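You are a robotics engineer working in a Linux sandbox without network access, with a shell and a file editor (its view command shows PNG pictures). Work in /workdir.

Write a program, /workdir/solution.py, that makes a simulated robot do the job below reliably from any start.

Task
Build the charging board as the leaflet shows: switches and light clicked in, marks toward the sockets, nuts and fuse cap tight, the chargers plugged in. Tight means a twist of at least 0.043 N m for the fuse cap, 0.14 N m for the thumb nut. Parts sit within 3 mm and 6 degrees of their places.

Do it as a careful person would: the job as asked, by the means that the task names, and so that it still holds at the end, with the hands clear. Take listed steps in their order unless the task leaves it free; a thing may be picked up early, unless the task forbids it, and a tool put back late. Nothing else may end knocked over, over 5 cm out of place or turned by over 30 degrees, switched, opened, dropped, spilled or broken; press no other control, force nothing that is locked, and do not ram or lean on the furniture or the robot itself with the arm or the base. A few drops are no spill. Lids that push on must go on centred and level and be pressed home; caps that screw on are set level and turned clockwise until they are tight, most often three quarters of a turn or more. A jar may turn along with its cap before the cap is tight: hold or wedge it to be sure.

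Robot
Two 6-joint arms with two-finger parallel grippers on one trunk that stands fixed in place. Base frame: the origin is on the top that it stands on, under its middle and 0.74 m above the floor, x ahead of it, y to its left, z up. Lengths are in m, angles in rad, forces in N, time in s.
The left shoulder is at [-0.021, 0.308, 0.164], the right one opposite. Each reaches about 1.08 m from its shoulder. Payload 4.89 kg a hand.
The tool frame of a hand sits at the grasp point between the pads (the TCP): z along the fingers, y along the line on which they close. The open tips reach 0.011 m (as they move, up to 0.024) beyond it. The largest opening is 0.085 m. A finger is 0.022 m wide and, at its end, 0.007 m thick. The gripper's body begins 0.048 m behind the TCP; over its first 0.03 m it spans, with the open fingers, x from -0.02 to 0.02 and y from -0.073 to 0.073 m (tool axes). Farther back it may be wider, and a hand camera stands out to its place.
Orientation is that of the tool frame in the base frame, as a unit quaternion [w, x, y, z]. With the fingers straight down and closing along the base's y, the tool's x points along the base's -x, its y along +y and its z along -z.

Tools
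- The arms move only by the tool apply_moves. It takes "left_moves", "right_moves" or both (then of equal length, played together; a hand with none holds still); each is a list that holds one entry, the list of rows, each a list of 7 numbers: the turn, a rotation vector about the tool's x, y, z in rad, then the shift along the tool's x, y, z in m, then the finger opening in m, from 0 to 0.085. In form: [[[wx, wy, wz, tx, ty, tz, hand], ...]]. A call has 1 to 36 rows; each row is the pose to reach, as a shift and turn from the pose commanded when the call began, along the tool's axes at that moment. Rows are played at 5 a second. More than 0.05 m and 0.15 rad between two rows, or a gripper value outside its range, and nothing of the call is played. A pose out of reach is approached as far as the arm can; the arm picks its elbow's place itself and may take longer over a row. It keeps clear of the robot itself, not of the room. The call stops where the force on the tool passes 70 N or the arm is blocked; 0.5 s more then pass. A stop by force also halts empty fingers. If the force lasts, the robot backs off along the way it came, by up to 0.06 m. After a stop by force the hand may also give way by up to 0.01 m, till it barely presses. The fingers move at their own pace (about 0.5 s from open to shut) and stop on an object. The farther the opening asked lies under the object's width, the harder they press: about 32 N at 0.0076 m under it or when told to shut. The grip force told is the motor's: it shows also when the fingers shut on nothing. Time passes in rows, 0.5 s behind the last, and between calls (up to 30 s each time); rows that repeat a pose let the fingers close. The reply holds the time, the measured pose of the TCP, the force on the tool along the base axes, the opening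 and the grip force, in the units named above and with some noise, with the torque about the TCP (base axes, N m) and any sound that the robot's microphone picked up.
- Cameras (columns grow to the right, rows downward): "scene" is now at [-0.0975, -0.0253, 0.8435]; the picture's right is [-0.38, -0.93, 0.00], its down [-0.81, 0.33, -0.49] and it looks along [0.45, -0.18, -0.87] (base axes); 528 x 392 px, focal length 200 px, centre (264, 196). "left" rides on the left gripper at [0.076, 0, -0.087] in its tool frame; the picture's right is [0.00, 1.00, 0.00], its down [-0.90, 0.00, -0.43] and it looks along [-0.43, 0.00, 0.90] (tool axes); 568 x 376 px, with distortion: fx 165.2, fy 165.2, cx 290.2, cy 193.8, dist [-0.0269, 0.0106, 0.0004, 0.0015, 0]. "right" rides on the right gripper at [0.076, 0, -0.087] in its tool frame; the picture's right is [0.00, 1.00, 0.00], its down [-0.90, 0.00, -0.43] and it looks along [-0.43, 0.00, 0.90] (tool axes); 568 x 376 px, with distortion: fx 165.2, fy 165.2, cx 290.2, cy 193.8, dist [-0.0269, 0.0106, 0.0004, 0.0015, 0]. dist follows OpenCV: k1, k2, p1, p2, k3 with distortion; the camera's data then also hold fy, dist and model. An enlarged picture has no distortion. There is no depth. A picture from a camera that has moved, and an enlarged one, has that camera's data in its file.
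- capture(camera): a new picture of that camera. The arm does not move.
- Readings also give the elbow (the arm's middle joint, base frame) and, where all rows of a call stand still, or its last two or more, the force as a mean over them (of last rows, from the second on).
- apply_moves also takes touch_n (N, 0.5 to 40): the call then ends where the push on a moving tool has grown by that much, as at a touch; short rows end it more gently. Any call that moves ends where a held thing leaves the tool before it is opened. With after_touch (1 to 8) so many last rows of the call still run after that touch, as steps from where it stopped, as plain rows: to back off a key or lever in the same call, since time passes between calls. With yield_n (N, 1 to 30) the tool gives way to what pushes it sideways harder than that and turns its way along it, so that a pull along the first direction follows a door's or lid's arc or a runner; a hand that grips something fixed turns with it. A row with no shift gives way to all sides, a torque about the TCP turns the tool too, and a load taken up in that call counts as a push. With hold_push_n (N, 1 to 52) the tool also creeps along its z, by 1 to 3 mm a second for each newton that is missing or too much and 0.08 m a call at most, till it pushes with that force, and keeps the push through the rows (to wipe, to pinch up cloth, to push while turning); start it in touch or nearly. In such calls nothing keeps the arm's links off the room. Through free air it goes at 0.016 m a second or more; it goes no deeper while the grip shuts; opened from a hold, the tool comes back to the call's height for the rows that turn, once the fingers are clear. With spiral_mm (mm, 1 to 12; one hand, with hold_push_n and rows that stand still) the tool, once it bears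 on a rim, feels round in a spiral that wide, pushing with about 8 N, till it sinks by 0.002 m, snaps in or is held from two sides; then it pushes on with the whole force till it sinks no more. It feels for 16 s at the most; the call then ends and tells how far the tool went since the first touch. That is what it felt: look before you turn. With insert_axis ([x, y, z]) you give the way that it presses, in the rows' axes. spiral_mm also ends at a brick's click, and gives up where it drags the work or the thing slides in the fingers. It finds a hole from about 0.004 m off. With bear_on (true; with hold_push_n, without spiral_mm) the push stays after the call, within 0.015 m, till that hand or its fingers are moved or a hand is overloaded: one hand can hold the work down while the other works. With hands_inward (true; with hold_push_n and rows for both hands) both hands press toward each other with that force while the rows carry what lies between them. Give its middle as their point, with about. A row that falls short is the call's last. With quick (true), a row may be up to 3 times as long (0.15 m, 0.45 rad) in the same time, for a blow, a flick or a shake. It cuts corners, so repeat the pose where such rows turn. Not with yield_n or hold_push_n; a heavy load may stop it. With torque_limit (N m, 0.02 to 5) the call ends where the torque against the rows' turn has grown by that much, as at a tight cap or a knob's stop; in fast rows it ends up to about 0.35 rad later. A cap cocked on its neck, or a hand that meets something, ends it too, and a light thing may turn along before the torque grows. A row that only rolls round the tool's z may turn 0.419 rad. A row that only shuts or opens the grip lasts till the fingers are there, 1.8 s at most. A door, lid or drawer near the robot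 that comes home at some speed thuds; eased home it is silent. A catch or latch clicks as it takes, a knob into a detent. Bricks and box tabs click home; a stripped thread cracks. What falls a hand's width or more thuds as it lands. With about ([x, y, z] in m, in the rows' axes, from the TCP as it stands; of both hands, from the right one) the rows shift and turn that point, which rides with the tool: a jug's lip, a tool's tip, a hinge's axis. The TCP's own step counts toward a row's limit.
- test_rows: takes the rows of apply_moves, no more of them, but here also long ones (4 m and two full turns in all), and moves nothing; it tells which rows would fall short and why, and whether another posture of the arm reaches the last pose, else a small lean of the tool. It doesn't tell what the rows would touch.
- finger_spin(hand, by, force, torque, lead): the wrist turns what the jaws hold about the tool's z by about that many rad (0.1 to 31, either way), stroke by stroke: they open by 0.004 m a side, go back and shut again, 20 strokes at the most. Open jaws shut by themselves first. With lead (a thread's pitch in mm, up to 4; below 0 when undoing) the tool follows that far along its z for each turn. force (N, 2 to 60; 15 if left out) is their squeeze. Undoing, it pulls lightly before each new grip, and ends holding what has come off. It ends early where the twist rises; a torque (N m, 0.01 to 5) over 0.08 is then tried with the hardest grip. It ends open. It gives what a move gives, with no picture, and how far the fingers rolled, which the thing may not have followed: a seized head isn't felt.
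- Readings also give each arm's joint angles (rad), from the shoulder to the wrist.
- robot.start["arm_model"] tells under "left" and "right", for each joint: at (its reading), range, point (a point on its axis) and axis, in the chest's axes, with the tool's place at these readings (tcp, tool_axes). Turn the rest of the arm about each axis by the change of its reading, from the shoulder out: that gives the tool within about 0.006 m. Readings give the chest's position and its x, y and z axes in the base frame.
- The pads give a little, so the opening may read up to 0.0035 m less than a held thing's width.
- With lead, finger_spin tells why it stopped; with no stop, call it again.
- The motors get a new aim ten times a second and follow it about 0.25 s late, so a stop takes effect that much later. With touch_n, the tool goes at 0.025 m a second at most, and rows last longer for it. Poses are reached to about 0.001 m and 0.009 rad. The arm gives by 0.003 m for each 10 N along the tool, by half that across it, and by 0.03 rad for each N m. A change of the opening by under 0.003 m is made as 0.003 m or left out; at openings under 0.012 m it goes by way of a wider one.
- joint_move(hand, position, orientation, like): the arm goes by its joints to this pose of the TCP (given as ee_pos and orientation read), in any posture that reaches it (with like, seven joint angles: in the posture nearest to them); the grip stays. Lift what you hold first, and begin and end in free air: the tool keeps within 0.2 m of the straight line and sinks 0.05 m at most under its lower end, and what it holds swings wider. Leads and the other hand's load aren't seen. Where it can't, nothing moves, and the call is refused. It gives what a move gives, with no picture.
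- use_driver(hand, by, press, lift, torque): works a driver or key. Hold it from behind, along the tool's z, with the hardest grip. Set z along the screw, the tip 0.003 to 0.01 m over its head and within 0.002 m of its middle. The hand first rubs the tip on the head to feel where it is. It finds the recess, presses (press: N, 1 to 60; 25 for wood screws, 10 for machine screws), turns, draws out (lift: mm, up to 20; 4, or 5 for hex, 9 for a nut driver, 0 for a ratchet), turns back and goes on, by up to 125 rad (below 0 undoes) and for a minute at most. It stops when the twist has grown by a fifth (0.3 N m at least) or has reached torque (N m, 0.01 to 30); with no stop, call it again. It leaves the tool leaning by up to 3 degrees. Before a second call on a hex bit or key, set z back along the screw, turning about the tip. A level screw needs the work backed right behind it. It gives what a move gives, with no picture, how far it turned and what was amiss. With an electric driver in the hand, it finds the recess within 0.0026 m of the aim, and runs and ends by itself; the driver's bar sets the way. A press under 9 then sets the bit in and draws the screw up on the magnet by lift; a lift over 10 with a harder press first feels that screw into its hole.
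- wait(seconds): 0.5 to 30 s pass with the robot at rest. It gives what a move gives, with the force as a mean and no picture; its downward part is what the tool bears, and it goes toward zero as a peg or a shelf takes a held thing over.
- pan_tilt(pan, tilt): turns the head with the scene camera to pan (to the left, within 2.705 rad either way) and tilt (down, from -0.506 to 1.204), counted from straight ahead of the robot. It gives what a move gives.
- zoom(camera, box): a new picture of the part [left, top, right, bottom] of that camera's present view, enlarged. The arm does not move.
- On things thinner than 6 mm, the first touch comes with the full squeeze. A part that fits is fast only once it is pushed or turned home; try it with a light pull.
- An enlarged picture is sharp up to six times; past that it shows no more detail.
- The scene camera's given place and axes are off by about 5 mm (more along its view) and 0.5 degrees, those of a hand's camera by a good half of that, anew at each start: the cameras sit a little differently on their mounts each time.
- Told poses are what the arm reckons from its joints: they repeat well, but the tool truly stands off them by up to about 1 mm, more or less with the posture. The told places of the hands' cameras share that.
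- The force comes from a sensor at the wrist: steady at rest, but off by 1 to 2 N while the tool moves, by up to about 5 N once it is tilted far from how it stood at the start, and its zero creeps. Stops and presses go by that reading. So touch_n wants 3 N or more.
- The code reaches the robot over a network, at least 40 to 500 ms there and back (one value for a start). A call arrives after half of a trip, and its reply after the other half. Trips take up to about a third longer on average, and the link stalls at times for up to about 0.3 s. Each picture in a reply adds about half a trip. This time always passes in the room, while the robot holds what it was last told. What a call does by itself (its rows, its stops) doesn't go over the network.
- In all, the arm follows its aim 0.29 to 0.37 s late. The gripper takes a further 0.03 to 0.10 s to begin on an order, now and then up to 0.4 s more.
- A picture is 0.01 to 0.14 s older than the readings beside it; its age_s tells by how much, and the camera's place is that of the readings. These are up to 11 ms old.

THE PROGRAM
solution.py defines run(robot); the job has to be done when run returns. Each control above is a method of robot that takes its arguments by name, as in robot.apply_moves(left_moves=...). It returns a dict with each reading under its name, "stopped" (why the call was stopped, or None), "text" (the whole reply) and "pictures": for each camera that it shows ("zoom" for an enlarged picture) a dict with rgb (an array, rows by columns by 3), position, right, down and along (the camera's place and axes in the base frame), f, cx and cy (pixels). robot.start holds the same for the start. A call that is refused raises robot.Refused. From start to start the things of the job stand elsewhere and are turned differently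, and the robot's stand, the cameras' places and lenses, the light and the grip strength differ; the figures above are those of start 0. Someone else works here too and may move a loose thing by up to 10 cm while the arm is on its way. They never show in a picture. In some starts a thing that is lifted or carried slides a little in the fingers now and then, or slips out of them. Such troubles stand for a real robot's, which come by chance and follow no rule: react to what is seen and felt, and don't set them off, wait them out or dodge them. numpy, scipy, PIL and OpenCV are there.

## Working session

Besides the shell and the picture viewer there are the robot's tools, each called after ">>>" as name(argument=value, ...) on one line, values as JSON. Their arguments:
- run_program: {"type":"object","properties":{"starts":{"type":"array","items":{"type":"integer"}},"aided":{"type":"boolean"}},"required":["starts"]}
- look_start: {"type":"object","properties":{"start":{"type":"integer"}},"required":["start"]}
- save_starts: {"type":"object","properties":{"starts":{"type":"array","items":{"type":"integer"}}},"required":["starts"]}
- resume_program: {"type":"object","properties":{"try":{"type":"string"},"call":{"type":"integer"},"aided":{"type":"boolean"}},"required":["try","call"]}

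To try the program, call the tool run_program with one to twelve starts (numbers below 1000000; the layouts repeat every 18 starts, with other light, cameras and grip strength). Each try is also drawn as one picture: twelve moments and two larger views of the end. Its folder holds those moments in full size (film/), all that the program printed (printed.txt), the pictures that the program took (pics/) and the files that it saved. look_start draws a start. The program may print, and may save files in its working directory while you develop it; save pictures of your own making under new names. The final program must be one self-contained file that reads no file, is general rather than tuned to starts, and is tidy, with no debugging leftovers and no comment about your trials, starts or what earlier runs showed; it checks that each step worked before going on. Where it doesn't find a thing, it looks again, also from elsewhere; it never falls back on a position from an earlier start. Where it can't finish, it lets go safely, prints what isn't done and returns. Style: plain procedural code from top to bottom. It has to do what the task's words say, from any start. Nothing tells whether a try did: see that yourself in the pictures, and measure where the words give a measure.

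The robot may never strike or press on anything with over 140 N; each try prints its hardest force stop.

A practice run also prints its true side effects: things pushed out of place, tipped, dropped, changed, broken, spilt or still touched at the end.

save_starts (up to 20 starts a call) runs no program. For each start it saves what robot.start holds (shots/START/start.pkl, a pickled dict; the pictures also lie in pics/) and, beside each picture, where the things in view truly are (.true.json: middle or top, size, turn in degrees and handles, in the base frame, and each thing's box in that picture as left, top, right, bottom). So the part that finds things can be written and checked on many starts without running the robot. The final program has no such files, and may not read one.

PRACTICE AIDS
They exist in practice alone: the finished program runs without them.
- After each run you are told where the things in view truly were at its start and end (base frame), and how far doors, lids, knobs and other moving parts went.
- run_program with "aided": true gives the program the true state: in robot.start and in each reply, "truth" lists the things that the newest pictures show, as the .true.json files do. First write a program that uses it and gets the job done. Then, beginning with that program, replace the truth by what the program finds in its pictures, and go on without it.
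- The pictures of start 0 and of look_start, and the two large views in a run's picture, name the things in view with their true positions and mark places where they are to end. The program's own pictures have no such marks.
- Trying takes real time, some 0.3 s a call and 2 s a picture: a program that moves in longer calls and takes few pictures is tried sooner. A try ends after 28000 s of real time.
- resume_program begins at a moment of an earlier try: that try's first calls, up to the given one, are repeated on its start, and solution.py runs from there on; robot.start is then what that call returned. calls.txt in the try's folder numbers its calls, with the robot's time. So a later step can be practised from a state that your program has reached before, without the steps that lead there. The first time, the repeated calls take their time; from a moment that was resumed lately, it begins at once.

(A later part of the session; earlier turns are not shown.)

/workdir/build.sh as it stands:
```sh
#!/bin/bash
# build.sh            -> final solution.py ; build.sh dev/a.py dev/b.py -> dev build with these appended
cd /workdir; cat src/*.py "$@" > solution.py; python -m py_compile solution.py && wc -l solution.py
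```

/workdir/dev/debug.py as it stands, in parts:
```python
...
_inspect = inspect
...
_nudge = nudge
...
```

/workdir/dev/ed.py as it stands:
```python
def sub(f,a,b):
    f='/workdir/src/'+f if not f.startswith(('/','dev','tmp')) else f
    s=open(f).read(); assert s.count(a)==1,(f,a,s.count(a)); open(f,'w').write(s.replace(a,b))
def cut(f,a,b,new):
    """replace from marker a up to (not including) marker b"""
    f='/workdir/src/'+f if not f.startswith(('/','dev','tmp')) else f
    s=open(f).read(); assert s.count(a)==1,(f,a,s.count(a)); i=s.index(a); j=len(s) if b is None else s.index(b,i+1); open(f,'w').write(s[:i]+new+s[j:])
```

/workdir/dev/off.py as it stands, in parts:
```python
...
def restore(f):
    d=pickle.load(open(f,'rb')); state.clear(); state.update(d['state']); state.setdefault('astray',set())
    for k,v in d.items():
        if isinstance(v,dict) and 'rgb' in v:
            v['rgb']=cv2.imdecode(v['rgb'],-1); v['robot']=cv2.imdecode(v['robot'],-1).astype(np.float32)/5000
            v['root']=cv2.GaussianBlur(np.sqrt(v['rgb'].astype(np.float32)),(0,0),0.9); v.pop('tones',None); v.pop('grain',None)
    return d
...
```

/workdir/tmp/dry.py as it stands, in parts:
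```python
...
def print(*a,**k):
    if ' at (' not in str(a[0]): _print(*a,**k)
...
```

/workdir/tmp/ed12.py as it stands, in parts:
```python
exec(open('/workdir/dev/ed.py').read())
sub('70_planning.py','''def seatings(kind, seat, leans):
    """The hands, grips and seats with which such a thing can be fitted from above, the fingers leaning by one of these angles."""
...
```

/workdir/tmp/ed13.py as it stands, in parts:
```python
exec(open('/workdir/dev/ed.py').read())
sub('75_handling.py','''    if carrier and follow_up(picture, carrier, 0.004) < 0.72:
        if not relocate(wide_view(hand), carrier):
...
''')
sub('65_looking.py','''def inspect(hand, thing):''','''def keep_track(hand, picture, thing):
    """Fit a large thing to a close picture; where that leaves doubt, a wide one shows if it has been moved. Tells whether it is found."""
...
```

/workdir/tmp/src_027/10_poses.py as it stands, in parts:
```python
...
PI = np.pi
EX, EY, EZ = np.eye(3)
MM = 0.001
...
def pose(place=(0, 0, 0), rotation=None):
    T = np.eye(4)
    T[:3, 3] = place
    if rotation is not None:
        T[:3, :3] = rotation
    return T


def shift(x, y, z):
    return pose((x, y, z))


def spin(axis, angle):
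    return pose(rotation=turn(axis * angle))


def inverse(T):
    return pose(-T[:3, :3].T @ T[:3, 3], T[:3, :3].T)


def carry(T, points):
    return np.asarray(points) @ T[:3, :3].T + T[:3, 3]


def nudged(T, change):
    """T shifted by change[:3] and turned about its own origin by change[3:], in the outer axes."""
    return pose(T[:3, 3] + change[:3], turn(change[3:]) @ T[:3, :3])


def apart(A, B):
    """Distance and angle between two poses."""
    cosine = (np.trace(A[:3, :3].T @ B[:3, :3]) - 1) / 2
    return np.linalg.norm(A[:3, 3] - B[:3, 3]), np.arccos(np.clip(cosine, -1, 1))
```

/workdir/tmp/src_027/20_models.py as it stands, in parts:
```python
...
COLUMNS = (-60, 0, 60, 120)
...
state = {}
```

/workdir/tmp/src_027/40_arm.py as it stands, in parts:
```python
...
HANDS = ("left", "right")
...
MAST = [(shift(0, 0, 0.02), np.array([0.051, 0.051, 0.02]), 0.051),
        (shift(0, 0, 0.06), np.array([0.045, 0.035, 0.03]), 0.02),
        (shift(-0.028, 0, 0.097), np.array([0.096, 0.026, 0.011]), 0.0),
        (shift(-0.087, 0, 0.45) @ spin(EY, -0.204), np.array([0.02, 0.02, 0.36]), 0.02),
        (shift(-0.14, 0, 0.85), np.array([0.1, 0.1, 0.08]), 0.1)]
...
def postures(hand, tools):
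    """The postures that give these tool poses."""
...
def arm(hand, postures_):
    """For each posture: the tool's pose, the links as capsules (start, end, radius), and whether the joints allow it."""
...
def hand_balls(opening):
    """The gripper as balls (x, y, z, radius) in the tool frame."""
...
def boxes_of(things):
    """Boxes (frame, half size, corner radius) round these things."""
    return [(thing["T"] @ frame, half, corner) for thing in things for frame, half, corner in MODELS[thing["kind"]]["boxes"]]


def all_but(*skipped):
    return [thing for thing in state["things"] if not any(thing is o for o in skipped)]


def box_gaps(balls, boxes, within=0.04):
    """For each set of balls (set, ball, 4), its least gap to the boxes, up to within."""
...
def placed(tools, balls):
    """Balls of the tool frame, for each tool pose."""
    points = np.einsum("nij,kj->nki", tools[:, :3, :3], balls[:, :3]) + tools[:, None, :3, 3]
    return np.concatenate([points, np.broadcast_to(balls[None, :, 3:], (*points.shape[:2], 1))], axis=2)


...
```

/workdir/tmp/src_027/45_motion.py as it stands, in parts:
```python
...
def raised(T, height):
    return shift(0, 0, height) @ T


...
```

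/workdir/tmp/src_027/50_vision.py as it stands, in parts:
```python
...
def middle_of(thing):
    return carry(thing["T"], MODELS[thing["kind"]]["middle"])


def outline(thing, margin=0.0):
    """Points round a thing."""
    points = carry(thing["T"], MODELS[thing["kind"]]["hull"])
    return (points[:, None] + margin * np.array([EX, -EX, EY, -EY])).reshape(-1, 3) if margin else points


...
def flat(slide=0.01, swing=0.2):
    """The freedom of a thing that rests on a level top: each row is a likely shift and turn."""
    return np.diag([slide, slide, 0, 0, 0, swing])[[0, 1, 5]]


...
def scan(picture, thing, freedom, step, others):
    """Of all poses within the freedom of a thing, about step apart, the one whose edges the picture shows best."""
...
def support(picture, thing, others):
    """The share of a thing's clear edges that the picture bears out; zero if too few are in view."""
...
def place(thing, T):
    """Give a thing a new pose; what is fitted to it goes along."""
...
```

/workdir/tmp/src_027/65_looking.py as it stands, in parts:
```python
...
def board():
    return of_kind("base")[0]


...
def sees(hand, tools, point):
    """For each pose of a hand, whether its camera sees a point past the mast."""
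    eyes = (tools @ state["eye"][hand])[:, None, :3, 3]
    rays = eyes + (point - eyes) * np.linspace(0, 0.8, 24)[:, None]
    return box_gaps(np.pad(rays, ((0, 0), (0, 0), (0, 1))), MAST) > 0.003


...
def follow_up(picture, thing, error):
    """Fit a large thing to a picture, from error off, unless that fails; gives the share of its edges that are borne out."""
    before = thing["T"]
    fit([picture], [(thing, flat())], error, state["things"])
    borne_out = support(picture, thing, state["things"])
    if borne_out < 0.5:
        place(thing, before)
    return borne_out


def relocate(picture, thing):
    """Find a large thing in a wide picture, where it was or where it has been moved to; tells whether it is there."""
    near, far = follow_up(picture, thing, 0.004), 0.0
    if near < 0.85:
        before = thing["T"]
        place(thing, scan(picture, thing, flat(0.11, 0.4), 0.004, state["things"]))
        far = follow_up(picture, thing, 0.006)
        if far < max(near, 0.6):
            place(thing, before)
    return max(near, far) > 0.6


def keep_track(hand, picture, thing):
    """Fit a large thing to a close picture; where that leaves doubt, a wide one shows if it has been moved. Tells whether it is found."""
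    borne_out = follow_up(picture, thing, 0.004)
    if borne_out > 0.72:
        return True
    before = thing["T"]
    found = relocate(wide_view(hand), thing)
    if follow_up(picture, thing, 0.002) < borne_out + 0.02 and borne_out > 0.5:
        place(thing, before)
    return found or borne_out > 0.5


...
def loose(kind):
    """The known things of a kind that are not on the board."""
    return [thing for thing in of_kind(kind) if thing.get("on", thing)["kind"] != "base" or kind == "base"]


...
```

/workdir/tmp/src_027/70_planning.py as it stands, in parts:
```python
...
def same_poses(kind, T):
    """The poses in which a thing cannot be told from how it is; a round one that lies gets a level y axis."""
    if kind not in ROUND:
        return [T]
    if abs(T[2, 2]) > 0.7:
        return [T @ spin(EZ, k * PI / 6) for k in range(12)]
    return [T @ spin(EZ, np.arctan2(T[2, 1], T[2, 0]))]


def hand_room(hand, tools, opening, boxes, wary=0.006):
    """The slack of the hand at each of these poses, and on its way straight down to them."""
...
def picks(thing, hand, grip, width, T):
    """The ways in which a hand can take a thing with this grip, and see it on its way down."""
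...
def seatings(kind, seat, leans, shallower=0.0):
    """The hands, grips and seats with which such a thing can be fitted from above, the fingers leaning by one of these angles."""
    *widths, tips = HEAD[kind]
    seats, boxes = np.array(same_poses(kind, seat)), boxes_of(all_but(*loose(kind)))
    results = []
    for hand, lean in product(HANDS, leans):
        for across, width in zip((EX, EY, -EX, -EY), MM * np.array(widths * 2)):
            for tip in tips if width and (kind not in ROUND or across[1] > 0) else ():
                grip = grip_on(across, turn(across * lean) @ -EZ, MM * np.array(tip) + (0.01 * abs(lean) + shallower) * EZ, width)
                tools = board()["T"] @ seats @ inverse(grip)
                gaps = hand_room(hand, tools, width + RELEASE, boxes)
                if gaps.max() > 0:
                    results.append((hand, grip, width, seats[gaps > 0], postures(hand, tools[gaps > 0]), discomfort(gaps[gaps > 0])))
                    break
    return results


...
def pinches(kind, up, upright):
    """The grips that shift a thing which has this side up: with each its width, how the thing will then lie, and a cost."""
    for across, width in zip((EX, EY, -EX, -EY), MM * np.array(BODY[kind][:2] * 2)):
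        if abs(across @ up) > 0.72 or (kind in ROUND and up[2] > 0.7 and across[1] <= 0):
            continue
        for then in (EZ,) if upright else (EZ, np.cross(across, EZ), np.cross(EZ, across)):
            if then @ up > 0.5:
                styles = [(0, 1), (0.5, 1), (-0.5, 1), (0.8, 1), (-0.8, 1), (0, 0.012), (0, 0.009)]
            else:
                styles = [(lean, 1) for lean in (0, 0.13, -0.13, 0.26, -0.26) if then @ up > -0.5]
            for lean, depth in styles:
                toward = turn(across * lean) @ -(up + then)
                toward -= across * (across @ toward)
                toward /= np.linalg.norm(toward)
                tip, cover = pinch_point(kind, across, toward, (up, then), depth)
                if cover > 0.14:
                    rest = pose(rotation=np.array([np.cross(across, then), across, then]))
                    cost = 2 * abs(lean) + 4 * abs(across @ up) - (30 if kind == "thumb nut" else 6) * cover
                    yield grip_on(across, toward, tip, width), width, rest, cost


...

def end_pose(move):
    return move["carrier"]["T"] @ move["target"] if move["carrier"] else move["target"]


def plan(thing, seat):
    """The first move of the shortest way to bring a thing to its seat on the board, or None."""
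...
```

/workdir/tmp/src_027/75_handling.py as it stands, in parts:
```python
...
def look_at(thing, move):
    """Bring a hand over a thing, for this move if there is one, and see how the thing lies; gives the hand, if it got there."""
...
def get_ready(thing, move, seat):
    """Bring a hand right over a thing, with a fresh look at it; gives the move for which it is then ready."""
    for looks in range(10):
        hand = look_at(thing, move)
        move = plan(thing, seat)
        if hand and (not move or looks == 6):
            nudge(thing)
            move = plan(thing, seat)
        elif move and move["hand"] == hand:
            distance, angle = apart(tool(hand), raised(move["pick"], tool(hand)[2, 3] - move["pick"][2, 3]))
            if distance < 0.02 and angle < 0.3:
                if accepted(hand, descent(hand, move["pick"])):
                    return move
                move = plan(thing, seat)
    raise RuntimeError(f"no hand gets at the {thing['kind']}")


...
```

View /workdir/tmp/m.jpg

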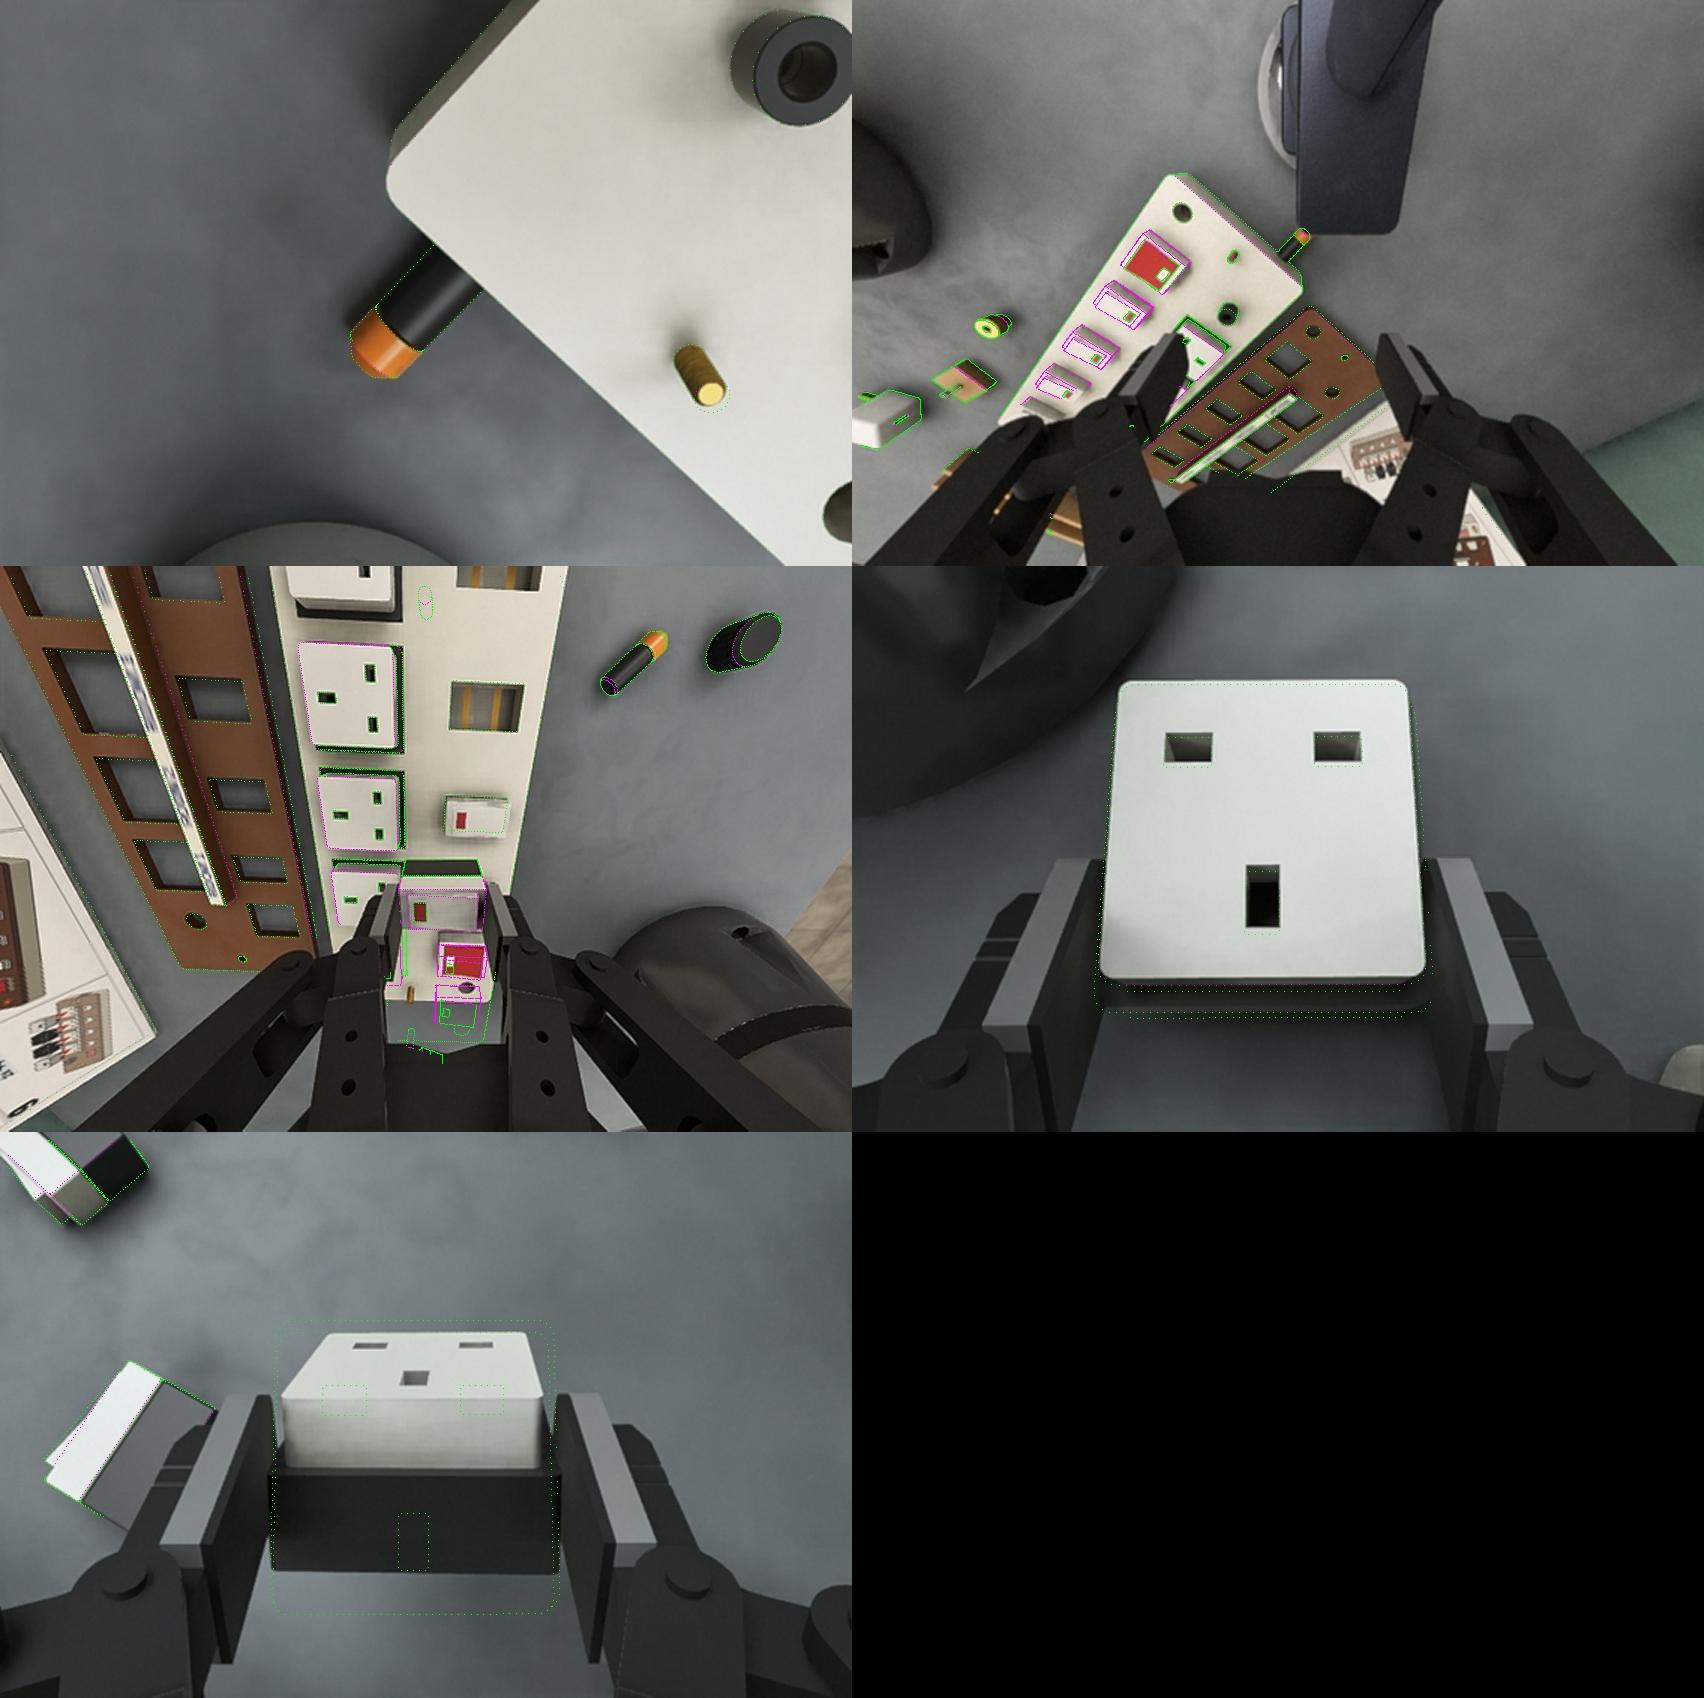

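```bash
cd /workdir && cat > tmp/ed14.py <<'EOF'
exec(open('/workdir/dev/ed.py').read())
cut('65_looking.py','def relocate(','def keep_track(','''def relocate(picture, thing):
    """Find a large thing in a wide picture, where it was or where it has been moved to; tells whether it is there.

    The board looks much the same one column further along, so that is tried too.
    """
    results = [(follow_up(picture, thing, 0.004), thing["T"])]
    if results[0][0] < 0.85:
        far = scan(picture, thing, flat(0.11, 0.4), 0.004, state["things"])
        for x in COLUMNS[:3]:
            place(thing, far @ shift(x * MM, 0, 0))
            results.append((follow_up(picture, thing, 0.006), thing["T"]))
    borne_out, T = max(results, key=lambda result: result[0])
    place(thing, T if borne_out > 0.6 else results[0][1])
    return borne_out > 0.6


''')
sub('70_planning.py','''        return [T @ spin(EZ, k * PI / 6) for k in range(12)]''','''        return [T @ spin(EZ, np.arctan2(T[0, 1], T[0, 0]) + k * PI / 6) for k in range(12)]''')
sub('70_planning.py','''styles = [(0, 1), (0.5, 1), (-0.5, 1), (0.8, 1), (-0.8, 1), (0, 0.012), (0, 0.009)]''',
 '''styles = [(lean, 1) for lean in (0, 0.2, -0.2, 0.5, -0.5, 0.8, -0.8)] + [(0, 0.012), (0, 0.009)]''')
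sub('70_planning.py','''def end_pose(move):''','''def renewed(move, thing):
    """The same move for a thing that has been seen anew, if it is still free; else None."""
    fresh = picks(thing, move["hand"], move["grip"], move["width"], same_poses(thing["kind"], thing["T"]))
    return dict(move, **min(fresh, key=lambda pick: pick["cost"])) if fresh else None


def end_pose(move):''')
sub('75_handling.py','''        hand = look_at(thing, move)
        move = plan(thing, seat)
''','''        before = thing["T"]
        hand = look_at(thing, move)
        steady = looks > 1 and hand and move and apart(*(same_poses(thing["kind"], T)[0] for T in (before, thing["T"])))[1] < 0.1
        move = (steady and renewed(move, thing)) or plan(thing, seat)
''')
EOF
python tmp/ed14.py && ./build.sh && cat > tmp/t69.py <<'EOF'
exec(open('/workdir/dev/off.py').read())
cv2.setNumThreads(1)
d=restore('runs/028_start67/0267_sight.pkl'); p=d['picture']; b=board()
print(b['T'][:3,3])
for T in (b['T'], nudged(pose((0.36413,-0.34295,0))@spin(EZ,np.radians(-45.05)),np.array([-0.0485,0.0733,0,0,0,0.04]))):
    place(b,T); t=time.time(); print(relocate(p,b),b['T'][:3,3],support(p,b,state['things']),time.time()-t)
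for f in sorted(glob.glob('runs/028_start66/*_nudge.pkl')):
    d=restore(f); th=state['things'][d['index']]; t=time.time()
    m=plan(th,shift(-0.157,-0.045,0.018)); print(f,time.time()-t, m and (m['hand'],end_pose(m)[:3,3],np.degrees(np.arccos(-m['pick'][2,2])),m['cost']))
EOF
OMP_NUM_THREADS=1 OPENBLAS_NUM_THREADS=1 python tmp/t69.py
```

```text
2240 solution.py
[ 0.3222 -0.301   0.    ]
True [ 0.3645 -0.3431  0.    ] 0.984641638225256 6.314693212509155
True [ 0.3645 -0.3431  0.    ] 0.984641638225256 6.568665981292725
runs/028_start66/0399_nudge.pkl 1.1343326568603516 None
runs/028_start66/0416_nudge.pkl 0.8661708831787109 None
runs/028_start66/0419_nudge.pkl 0.8559756278991699 None
runs/028_start66/0422_nudge.pkl 0.8644521236419678 None
```

```bash
cd /workdir && cat > tmp/t70.py <<'EOF'
exec(open('/workdir/dev/off.py').read())
cv2.setNumThreads(1)
d=restore('runs/028_start66/0419_nudge.pkl'); th=state['things'][d['index']]
print(carry(inverse(board()['T']),outline(th)).max(0), carry(inverse(board()['T']),outline(th)).min(0))
starts=same_poses(th['kind'],th['T']); up=starts[0][2,:3]
for grip,width,rest,cost in pinches(th['kind'],up,False):
    T=starts[0]@inverse(grip)
    for hand in HANDS:
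        st=postures(hand,T); ok=arm(hand,st)[2][0]
        f=placed(T[None],hand_balls(width+0.009))
        print(hand,'tilt %.0f'%np.degrees(np.arccos(-T[2,2])),'z',T[:3,2].round(2),'x',T[:3,0].round(1),'rest',rest[2,2],'ok',ok,'mast %.0f'%(1e3*box_gaps(f,MAST)[0]),'things %.0f'%(1e3*box_gaps(f,boxes_of(state['things']))[0]),'room %.1f'%(1e3*hand_room(hand,[T],width+0.009,boxes_of(state['things']),0.0)[0]), sees(hand,raised(T,0.055)[None],middle_of(th))[0])
EOF
OMP_NUM_THREADS=1 OPENBLAS_NUM_THREADS=1 python tmp/t70.py | sort | awk '$0 ~ /left/' | head -60
```

```text
left tilt 0 z [-0.  0. -1.] x [ 0.7 -0.7 -0. ] rest 0.0 ok True mast -3 things 4 room -10.0 True
left tilt 0 z [-0.  0. -1.] x [ 0.7 -0.7 -0. ] rest 0.0 ok True mast -3 things 4 room -10.0 True
left tilt 0 z [-0.  0. -1.] x [-0.7  0.7  0. ] rest 0.0 ok True mast -1 things 5 room -8.1 True
left tilt 0 z [-0.  0. -1.] x [-0.7  0.7  0. ] rest 0.0 ok True mast -3 things 4 room -10.1 True
left tilt 11 z [ 0.15 -0.13 -0.98] x [ 0.7 -0.7  0.2] rest 0.0 ok True mast -16 things 4 room -23.1 True
left tilt 11 z [ 0.15 -0.13 -0.98] x [-0.7  0.7 -0.2] rest 0.0 ok True mast -15 things 4 room -22.0 False
left tilt 11 z [-0.15  0.13 -0.98] x [ 0.7 -0.7 -0.2] rest 0.0 ok True mast 14 things -4 room -6.4 True
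left tilt 11 z [-0.15  0.13 -0.98] x [-0.7  0.7  0.2] rest 0.0 ok True mast 12 things -4 room -6.4 True
left tilt 29 z [ 0.35 -0.32 -0.88] x [ 0.6 -0.6  0.5] rest 0.0 ok True mast -24 things 5 room -31.0 True
left tilt 29 z [ 0.35 -0.32 -0.88] x [-0.6  0.6 -0.5] rest 0.0 ok True mast -24 things 5 room -31.0 True
left tilt 29 z [-0.35  0.32 -0.88] x [ 0.6 -0.6 -0.5] rest 0.0 ok True mast 40 things -12 room -13.9 True
left tilt 29 z [-0.35  0.32 -0.88] x [-0.6  0.6  0.5] rest 0.0 ok True mast 37 things -12 room -13.9 True
left tilt 30 z [ 0.37 -0.34 -0.87] x [ 0.6 -0.6  0.5] rest 1.0 ok True mast -25 things 3 room -32.4 True
left tilt 30 z [ 0.37 -0.34 -0.87] x [-0.6  0.6 -0.5] rest 1.0 ok True mast -25 things 3 room -32.4 True
left tilt 38 z [ 0.45 -0.41 -0.79] x [ 0.6 -0.5  0.6] rest 1.0 ok True mast -32 things 4 room -38.7 True
left tilt 38 z [ 0.45 -0.41 -0.79] x [-0.6  0.5 -0.6] rest 1.0 ok True mast -32 things 4 room -38.7 True
left tilt 45 z [ 0.52 -0.48 -0.71] x [ 0.5 -0.5  0.7] rest 1.0 ok True mast -25 things 3 room -31.7 True
left tilt 45 z [ 0.52 -0.48 -0.71] x [-0.5  0.5 -0.7] rest 1.0 ok True mast -25 things 3 room -31.7 True
left tilt 46 z [ 0.53 -0.48 -0.7 ] x [ 0.5 -0.5  0.7] rest 0.0 ok True mast -27 things 5 room -33.6 True
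left tilt 46 z [ 0.53 -0.48 -0.7 ] x [-0.5  0.5 -0.7] rest 0.0 ok True mast -27 things 5 room -33.6 True
left tilt 46 z [-0.53  0.48 -0.7 ] x [ 0.5 -0.5 -0.7] rest 0.0 ok True mast 40 things -22 room -24.4 True
left tilt 46 z [-0.53  0.48 -0.7 ] x [-0.5  0.5  0.7] rest 0.0 ok True mast 40 things -16 room -18.3 True
left tilt 52 z [ 0.59 -0.53 -0.61] x [ 0.4 -0.4  0.8] rest 1.0 ok True mast -32 things 4 room -39.4 True
left tilt 52 z [ 0.59 -0.53 -0.61] x [-0.4  0.4 -0.8] rest 1.0 ok True mast -32 things 4 room -39.4 True
left tilt 60 z [ 0.64 -0.58 -0.5 ] x [ 0.4 -0.3  0.9] rest 1.0 ok True mast -37 things 5 room -43.7 True
left tilt 60 z [ 0.64 -0.58 -0.5 ] x [-0.4  0.3 -0.9] rest 1.0 ok True mast -37 things 5 room -43.7 False
```

```bash
cd /workdir && python - <<'EOF'
exec(open('/workdir/dev/ed.py').read())
sub('70_planning.py','''styles = [(lean, 1) for lean in (0, 0.2, -0.2, 0.5, -0.5, 0.8, -0.8)] + [(0, 0.012), (0, 0.009)]''','''styles = [(lean, 1) for lean in (0, 0.5, -0.5, 0.8, -0.8)] + [(0, 0.012), (0, 0.009)]''')
EOF
cat > tmp/t71.py <<'EOF'
exec(open('/workdir/dev/off.py').read())
cv2.setNumThreads(1)
last=None
for f in sorted(glob.glob('runs/028_start72/0[56]*_inspect.pkl')):
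    d=restore(f); th=state['things'][d['index']]
    if th['kind']!='fuse cap': continue
    t=time.time()
    m=plan(th,shift(-0.115,0.033,0.045)); r=last and renewed(last,th); last=m or last
    print(f,carry(inverse(board()['T']),middle_of(th)),'%.1f'%(time.time()-t), m and (m['hand'],m['final'],end_pose(m)[:3,3],'up then %.0f'%end_pose(m)[2,2],'tilt %.0f'%np.degrees(np.arccos(-m['pick'][2,2].clip(-1,1))),'%.1f'%m['cost']), bool(r))
EOF
OMP_NUM_THREADS=1 OPENBLAS_NUM_THREADS=1 python tmp/t71.py
```

```text
runs/028_start72/0574_inspect.pkl [0.2353 0.1647 0.0095] 0.1 ('right', True, array([ 0.3053, -0.2384,  0.045 ]), 'up then 1', 'tilt 0', '4.1') False
runs/028_start72/0591_inspect.pkl [-0.0397  0.0821  0.0095] 1.1 None False
runs/028_start72/0607_inspect.pkl [-0.0398  0.0837  0.0095] 1.1 None False
runs/028_start72/0610_inspect.pkl [-0.0401  0.084   0.0095] 2.5 ('left', False, array([ 0.38 , -0.16 ,  0.012]), 'up then 0', 'tilt 60', '7.1') False
runs/028_start72/0613_inspect.pkl [-0.0401  0.0841  0.0095] 3.4 ('left', False, array([ 0.38 , -0.16 ,  0.012]), 'up then 0', 'tilt 60', '6.9') True
runs/028_start72/0616_inspect.pkl [-0.0402  0.0836  0.0095] 1.1 None False
runs/028_start72/0619_inspect.pkl [-0.0402  0.0837  0.0095] 1.0 None False
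runs/028_start72/0622_inspect.pkl [-0.0403  0.0834  0.0095] 1.0 None False
runs/028_start72/0625_inspect.pkl [-0.04    0.0832  0.0095] 1.0 None False
runs/028_start72/0628_inspect.pkl [-0.0399  0.0843  0.0095] 3.1 ('left', False, array([ 0.38 , -0.16 ,  0.012]), 'up then 0', 'tilt 60', '7.0') True
runs/028_start72/0631_inspect.pkl [-0.0402  0.084   0.0095] 2.3 ('left', False, array([ 0.38 , -0.16 ,  0.012]), 'up then 0', 'tilt 60', '6.9') True
runs/028_start72/0634_inspect.pkl [-0.0399  0.0835  0.0095] 1.0 None False
runs/028_start72/0637_inspect.pkl [-0.0402  0.084   0.0095] 2.3 ('left', False, array([ 0.38 , -0.16 ,  0.012]), 'up then 0', 'tilt 60', '7.1') True
runs/028_start72/0650_inspect.pkl [-0.1503  0.1607  0.012 ] 1.3 ('left', False, array([ 0.38, -0.2 ,  0.  ]), 'up then 1', 'tilt 45', '2.6') True
runs/028_start72/0663_inspect.pkl [-0.0905  0.1124  0.0095] 0.1 ('left', True, array([ 0.307 , -0.2392,  0.045 ]), 'up then 1', 'tilt 0', '6.9') True
```

```bash
cd /workdir && python - <<'EOF'
exec(open('/workdir/dev/ed.py').read())
sub('70_planning.py','''    """The poses in which a thing cannot be told from how it is; a round one that lies gets a level y axis."""''',
'''    """The poses in which a thing cannot be told from how it is.

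    A round one that stands is counted from the board's axes; one that lies gets a level y axis.
    """''')
sub('70_planning.py','''        return [T @ spin(EZ, np.arctan2(T[0, 1], T[0, 0]) + k * PI / 6) for k in range(12)]''',
'''        x, y, _ = board()["T"][:3, 0] @ T[:3, :3]
        return [T @ spin(EZ, np.arctan2(y, x) + k * PI / 6) for k in range(12)]''')
sub('70_planning.py','''    seats, boxes = np.array(same_poses(kind, seat)), boxes_of(all_but(*loose(kind)))''',
'''    seats, boxes = inverse(board()["T"]) @ same_poses(kind, board()["T"] @ seat), boxes_of(all_but(*loose(kind)))''')
EOF
export OMP_NUM_THREADS=1 OPENBLAS_NUM_THREADS=1; python tmp/t71.py; ./build.sh; (timeout 500 python tmp/dry.py 0 1 2 3 4 5 6 7 8 > tmp/dry_a.txt 2>&1 & timeout 500 python tmp/dry.py 10 11 12 13 14 15 16 17 > tmp/dry_b.txt 2>&1; wait); cat tmp/dry_a.txt tmp/dry_b.txt
```

```text
runs/028_start72/0574_inspect.pkl [0.2353 0.1647 0.0095] 0.1 ('right', True, array([ 0.3053, -0.2384,  0.045 ]), 'up then 1', 'tilt 0', '4.2') False
runs/028_start72/0591_inspect.pkl [-0.0397  0.0821  0.0095] 1.0 ('right', False, array([ 0.42, -0.24,  0.  ]), 'up then 1', 'tilt 0', '1.6') False
runs/028_start72/0607_inspect.pkl [-0.0398  0.0837  0.0095] 1.0 ('left', False, array([ 0.42, -0.24,  0.  ]), 'up then 1', 'tilt 0', '0.3') True
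runs/028_start72/0610_inspect.pkl [-0.0401  0.084   0.0095] 0.1 ('left', True, array([ 0.307 , -0.2392,  0.045 ]), 'up then 1', 'tilt 0', '9.8') True
runs/028_start72/0613_inspect.pkl [-0.0401  0.0841  0.0095] 0.1 ('left', True, array([ 0.307 , -0.2392,  0.045 ]), 'up then 1', 'tilt 0', '10.4') True
runs/028_start72/0616_inspect.pkl [-0.0402  0.0836  0.0095] 1.0 ('left', False, array([ 0.42, -0.24,  0.  ]), 'up then 1', 'tilt 0', '-0.8') False
runs/028_start72/0619_inspect.pkl [-0.0402  0.0837  0.0095] 1.0 ('left', False, array([ 0.42, -0.24,  0.  ]), 'up then 1', 'tilt 0', '-0.1') True
runs/028_start72/0622_inspect.pkl [-0.0403  0.0834  0.0095] 1.0 ('left', False, array([ 0.42, -0.24,  0.  ]), 'up then 1', 'tilt 0', '0.3') True
runs/028_start72/0625_inspect.pkl [-0.04    0.0832  0.0095] 0.9 ('left', False, array([ 0.42, -0.24,  0.  ]), 'up then 1', 'tilt 0', '-0.5') True
runs/028_start72/0628_inspect.pkl [-0.0399  0.0843  0.0095] 0.1 ('left', True, array([ 0.307 , -0.2392,  0.045 ]), 'up then 1', 'tilt 0', '10.2') True
runs/028_start72/0631_inspect.pkl [-0.0402  0.084   0.0095] 0.1 ('left', True, array([ 0.307 , -0.2392,  0.045 ]), 'up then 1', 'tilt 0', '10.5') True
runs/028_start72/0634_inspect.pkl [-0.0399  0.0835  0.0095] 1.0 ('left', False, array([ 0.42, -0.24,  0.  ]), 'up then 1', 'tilt 0', '-0.7') False
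runs/028_start72/0637_inspect.pkl [-0.0402  0.084   0.0095] 0.1 ('left', True, array([ 0.307 , -0.2392,  0.045 ]), 'up then 1', 'tilt 0', '10.5') True
runs/028_start72/0650_inspect.pkl [-0.1503  0.1607  0.012 ] 1.3 ('left', False, array([ 0.38, -0.2 ,  0.  ]), 'up then 1', 'tilt 45', '2.6') False
runs/028_start72/0663_inspect.pkl [-0.0905  0.1124  0.0095] 0.1 ('left', True, array([ 0.307 , -0.2392,  0.045 ]), 'up then 1', 'tilt 0', '6.8') True
2244 solution.py
layout 0
  done {'plan': 36, 'travel': 3, 'picks': 32, 'left': 8, 'right': 24} rows s 557.0
layout 1
  done {'plan': 29, 'travel': 3, 'picks': 29, 'left': 4, 'right': 25} rows s 516.8
layout 2
   plan small switch [ 0.138 -0.331  0.011] 0.8s None
   plan small switch [ 0.071 -0.3    0.011] 0.7s None
   plan small switch [ 0.138 -0.331  0.011] 0.8s None
   plan small switch [ 0.071 -0.3    0.011] 0.7s None
   plan small switch [ 0.138 -0.331  0.011] 0.8s None
   nudge small switch [ 0.138 -0.331  0.011] [ 0.165 -0.378  0.011] 0.9s
   plan small switch [ 0.071 -0.3    0.011] 0.6s None
   plan small switch [ 0.071 -0.3    0.011] 0.6s None
   nudge small switch [ 0.071 -0.3    0.011] [ 0.126 -0.3    0.011] 0.6s
  done {'plan': 28, 'travel': 3, 'picks': 33, 'left': 6, 'right': 27} rows s 611.8
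layout 3
   plan socket [ 0.16  -0.351  0.015] 1.4s None
   plan socket [ 0.16  -0.351  0.015] 1.4s None
   plan socket [ 0.16  -0.351  0.015] 1.4s None
   plan socket [ 0.16  -0.351  0.015] 1.3s None
   plan socket [ 0.16  -0.351  0.015] 1.3s None
   nudge socket [ 0.16  -0.351  0.015] [ 0.132 -0.303  0.015] 0.4s
  done {'plan': 28, 'travel': 3, 'picks': 31, 'left': 9, 'right': 22} rows s 570.0
layout 4
  done {'plan': 26, 'travel': 4, 'picks': 32, 'left': 10, 'right': 22} rows s 567.2
layout 5
  done {'plan': 21, 'travel': 3, 'picks': 29, 'left': 2, 'right': 27} rows s 511.6
layout 6
  done {'plan': 19, 'travel': 2, 'picks': 29, 'left': 3, 'right': 26} rows s 507.4
layout 7
  done {'plan': 23, 'travel': 3, 'picks': 29, 'left': 4, 'right': 25} rows s 521.8
layout 8
  done {'plan': 27, 'travel': 3, 'picks': 31, 'left': 14, 'right': 17} rows s 572.0
layout 10
  done {'plan': 31, 'travel': 3, 'picks': 32, 'left': 3, 'right': 29} rows s 533.4
layout 11
   plan small switch [ 0.078 -0.067  0.011] 0.9s None
   plan small switch [ 0.078 -0.067  0.011] 0.9s None
   plan small switch [ 0.078 -0.067  0.011] 1.0s None
   plan small switch [ 0.078 -0.067  0.011] 1.0s None
   plan small switch [ 0.078 -0.067  0.011] 1.0s None
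   nudge small switch [ 0.078 -0.067  0.011] [ 0.133 -0.067  0.011] 1.9s
  done {'plan': 37, 'travel': 4, 'picks': 33, 'left': 4, 'right': 29} rows s 584.0
layout 12
     way [ 0.6   0.4   0.5  -0.    1.57 -0.24] [-1.6   0.4   0.5  -0.    1.57 -0.24] [16. 16.] None 2.1s L [ 1.18  0.58  0.1  -0.    1.57  0.42] R [ 0.6   0.4   0.5  -0.    1.57 -0.24]
     way [ 0.6   0.4   0.5  -0.    1.57 -0.24] [-1.6   0.4   0.35 -0.    1.57 -0.24] [16. 16.] None 2.2s L [ 1.18  0.58  0.1  -0.    1.57  0.42] R [ 0.6   0.4   0.5  -0.    1.57 -0.24]
     way [ 0.6   0.4   0.5  -0.    1.57 -0.24] [-1.6   0.4   0.5  -0.    1.57 -0.24] [16. 16.] None 4.2s L [ 1.18  0.58  0.1  -0.    1.57  0.42] R [ 0.6   0.4   0.5  -0.    1.57 -0.24]
     way [ 0.6   0.4   0.5  -0.    1.57 -0.24] [-1.6   0.4   0.35 -0.    1.57 -0.24] [16. 16.] None 4.5s L [ 1.18  0.58  0.1  -0.    1.57  0.42] R [ 0.6   0.4   0.5  -0.    1.57 -0.24]
     way [2.1  0.35 0.11 0.39 2.27 2.14] [0.81 0.79 0.11 0.35 0.85 1.07] [2. 2.] 3 2.9s L [2.1  0.35 0.03 0.39 2.27 2.14] R [ 0.18  0.21  0.1  -0.    1.57  0.94]
  done {'plan': 31, 'travel': 8, 'picks': 31, 'left': 16, 'right': 15} rows s 559.2
layout 13
   plan main switch [ 0.084 -0.037  0.017] 2.0s None
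   plan main switch [ 0.084 -0.037  0.017] 2.0s None
   nudge main switch [ 0.084 -0.037  0.017] [0.112 0.011 0.017] 1.0s
  done {'plan': 30, 'travel': 3, 'picks': 30, 'left': 8, 'right': 22} rows s 546.4
layout 14
   plan pilot light [0.214 0.51  0.007] 0.5s None
   plan pilot light [0.214 0.51  0.007] 0.5s None
   no plan
   FAILED ('pilot light', (-157, -45, 18))
  done {'plan': 16, 'travel': 2, 'picks': 26, 'left': 26, 'right': 0} rows s 449.4
layout 15
  done {'plan': 24, 'travel': 3, 'picks': 30, 'left': 2, 'right': 28} rows s 537.0
layout 16
  done {'plan': 25, 'travel': 3, 'picks': 31, 'left': 26, 'right': 5} rows s 529.8
layout 17
  done {'plan': 33, 'travel': 4, 'picks': 33, 'left': 25, 'right': 8} rows s 569.8
```

```bash
cd /workdir && ./build.sh && awk '{l=length($0); if(l>140)a++; if(l>130)b++; if(l>120)c++} END{print a,b,c}' solution.py && awk 'length($0)>132{print FILENAME":"FNR": "length($0)}' src/*.py | tr '\n' ' '; python - <<'EOF'
import ast,re,collections
src=open('/workdir/solution.py').read(); t=ast.parse(src)
names=collections.Counter(re.findall(r'[A-Za-z_]\w*',src))
top=[n.name for n in t.body if isinstance(n,ast.FunctionDef)]+[x.id for n in t.body if isinstance(n,ast.Assign) for tg in n.targets for x in ast.walk(tg) if isinstance(x,ast.Name)]
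print('\nunused top-level',[n for n in top if names[n]<2]); print('dups',[n for n,c in collections.Counter(top).items() if c>1])
for f in ast.walk(t):
    if isinstance(f,ast.FunctionDef):
        st={x.id for x in ast.walk(f) if isinstance(x,ast.Name) and isinstance(x.ctx,ast.Store)}|{a.arg for a in f.args.args}
        ld={x.id for x in ast.walk(f) if isinstance(x,ast.Name) and isinstance(x.ctx,ast.Load)}
        u=st-ld-{'_'}; sh=st&set(top)
        if u or sh: print(f.name,'unused',u,'shadows',sh)
print([n.name for n in t.body if isinstance(n,ast.FunctionDef) and not ast.get_docstring(n)])
EOF
grep -il crack runs/02[4-8]*/log.txt; grep -h finger_spin runs/027_start61/log.txt | cut -c1-420 | tail -9
```

```text
2244 solution.py
7 36 99
src/20_models.py:7: 135 src/20_models.py:101: 145 src/20_models.py:118: 136 src/20_models.py:121: 138 src/40_arm.py:63: 134 src/40_arm.py:89: 137 src/45_motion.py:132: 134 src/45_motion.py:182: 137 src/45_motion.py:207: 150 src/50_vision.py:6: 133 src/50_vision.py:69: 134 src/50_vision.py:169: 134 src/55_finding.py:41: 149 src/55_finding.py:85: 138 src/55_finding.py:159: 137 src/55_finding.py:167: 134 src/55_finding.py:210: 136 src/55_finding.py:233: 149 src/55_finding.py:265: 133 src/55_finding.py:268: 134 src/55_finding.py:288: 140 src/60_survey.py:75: 133 src/60_survey.py:77: 139 src/65_looking.py:79: 145 src/65_looking.py:113: 138 src/70_planning.py:80: 133 src/70_planning.py:163: 134 src/70_planning.py:175: 146 src/75_handling.py:33: 141 
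unused top-level []
dups []
pose unused set() shadows {'place'}
postures unused set() shadows {'place'}
arm unused set() shadows {'place', 'lift'}
box_gaps unused set() shadows {'gap', 'flat'}
slack unused set() shadows {'lower'}
perches unused set() shadows {'grid'}
unproject unused set() shadows {'flat'}
take unused set() shadows {'flat'}
meet unused set() shadows {'enter'}
fit unused set() shadows {'loose'}
clear_view unused set() shadows {'hidden'}
['turn_vector', 'pose', 'shift', 'spin', 'inverse', 'carry', 'patch', 'spot', 'switch_shape', 'leaflet_shape', 'other', 'all_but', 'link_balls', 'note_tool', 'call', 'tool', 'posture', 'raised', 'follow', 'travel', 'lift', 'middle_of', 'parts_on', 'own_edges', 'pixels_at', 'grid', 'of_kind', 'missing', 'forget', 'begin', 'board', 'wide_view', 'end_pose', 'still_held', 'run']
[365] t=726.4 real=1412 finger_spin {'hand': 'right', 'by': 12.0, 'force': 20.0, 'torque': 0.2, 'lead': 0.5} p=[ 0.2425 -0.646   0.082 ] F=[0.1, 0.2, 0.3] M=[-0.04, 0.02, -0.03] o=0.032 g=0.1  fingers rolled: 12.008 | strokes: 5
[368] t=778.1 real=1607 finger_spin {'hand': 'right', 'by': 12.0, 'force': 20.0, 'torque': 0.2, 'lead': 0.5} p=[ 0.2409 -0.6447  0.0816] F=[0.1, 0.0, 0.2] M=[-0.02, 0.01, -0.01] o=0.032 g=0.1  fingers rolled: 12.008 | strokes: 6
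[371] t=794.6 real=1652 finger_spin {'hand': 'right', 'by': 12.0, 'force': 20.0, 'torque': 0.2, 'lead': 0.5} p=[ 0.2422 -0.6458  0.081 ] F=[0.2, 0.3, 0.3] M=[-0.08, 0.04, -0.01] o=0.032 g=0.0 STOP the twist at the wrist rose to the torque asked for fingers rolled: 1.361 | strokes: 3 | stopped: the twist at the wrist rose to the torque asked for
[390] t=867.1 real=1784 finger_spin {'hand': 'right', 'by': 12.0, 'force': 20.0, 'torque': 0.2, 'lead': 0.5} p=[ 0.3999 -0.3692  0.0818] F=[0.2, -0.2, 0.4] M=[0.01, 0.06, -0.03] o=0.0328 g=0.1  fingers rolled: 12.008 | strokes: 5
[393] t=916.1 real=1870 finger_spin {'hand': 'right', 'by': 12.0, 'force': 20.0, 'torque': 0.2, 'lead': 0.5} p=[ 0.3994 -0.3689  0.0819] F=[0.2, 0.3, 0.2] M=[-0.04, 0.06, -0.02] o=0.0328 g=0.1  fingers rolled: 12.008 | strokes: 6
[396] t=967.6 real=1991 finger_spin {'hand': 'right', 'by': 12.0, 'force': 20.0, 'torque': 0.2, 'lead': 0.5} p=[ 0.399  -0.3686  0.0801] F=[0.5, 0.3, 0.4] M=[-0.05, 0.1, -0.03] o=0.0328 g=0.1  fingers rolled: 12.008 | strokes: 6
[399] t=986.6 real=2052 finger_spin {'hand': 'right', 'by': 12.0, 'force': 20.0, 'torque': 0.2, 'lead': 0.5} p=[ 0.3989 -0.3693  0.0814] F=[0.3, -0.3, 0.1] M=[0.05, 0.09, -0.04] o=0.0332 g=0.1 STOP the twist at the wrist rose to the torque asked for fingers rolled: 2.618 | strokes: 3 | stopped: the twist at the wrist rose to the torque asked for
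[438] t=1090.5 real=2288 finger_spin {'hand': 'right', 'by': 12.0, 'force': 20.0, 'torque': 0.07, 'lead': 2.0} p=[ 0.2369 -0.5928  0.0765] F=[-0.1, -0.2, 0.5] M=[0.03, 0.01, 0.0] o=0.0356 g=0.2  fingers rolled: 12.008 | strokes: 6
[441] t=1104.9 real=2320 finger_spin {'hand': 'right', 'by': 12.0, 'force': 20.0, 'torque': 0.07, 'lead': 2.0} p=[ 0.2371 -0.5933  0.0775] F=[0.2, 0.0, 0.4] M=[0.0, 0.08, -0.03] o=0.0356 g=0.2 STOP the twist at the wrist rose to the torque asked for fingers rolled: 0.332 | strokes: 2 | stopped: the twist at the wrist rose to the torque asked for
```

```bash
cd /workdir; ls; wc -l solution.py src/*.py; cat build.sh; ls runs | tail -20
```

```text
__pycache__
build.sh
dev
pics
runs
shots
solution.py
src
start0
tmp
  2244 solution.py
    65 src/10_poses.py
   145 src/20_models.py
   207 src/40_arm.py
   279 src/45_motion.py
   285 src/50_vision.py
   341 src/55_finding.py
   132 src/60_survey.py
   217 src/65_looking.py
   220 src/70_planning.py
   170 src/75_handling.py
   109 src/80_fitting.py
    74 src/90_run.py
  4488 total
#!/bin/bash
# build.sh            -> final solution.py ; build.sh dev/a.py dev/b.py -> dev build with these appended
cd /workdir; cat src/*.py "$@" > solution.py; python -m py_compile solution.py && wc -l solution.py
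024_start54
024_start58
024_start62
024_start63
025_start55
025_start57
025_start59
025_start60
026_start56
026_start64
026_start69
026_start70
027_start61
027_start65
027_start68
027_start71
028_start66
028_start67
028_start72
028_start75
```

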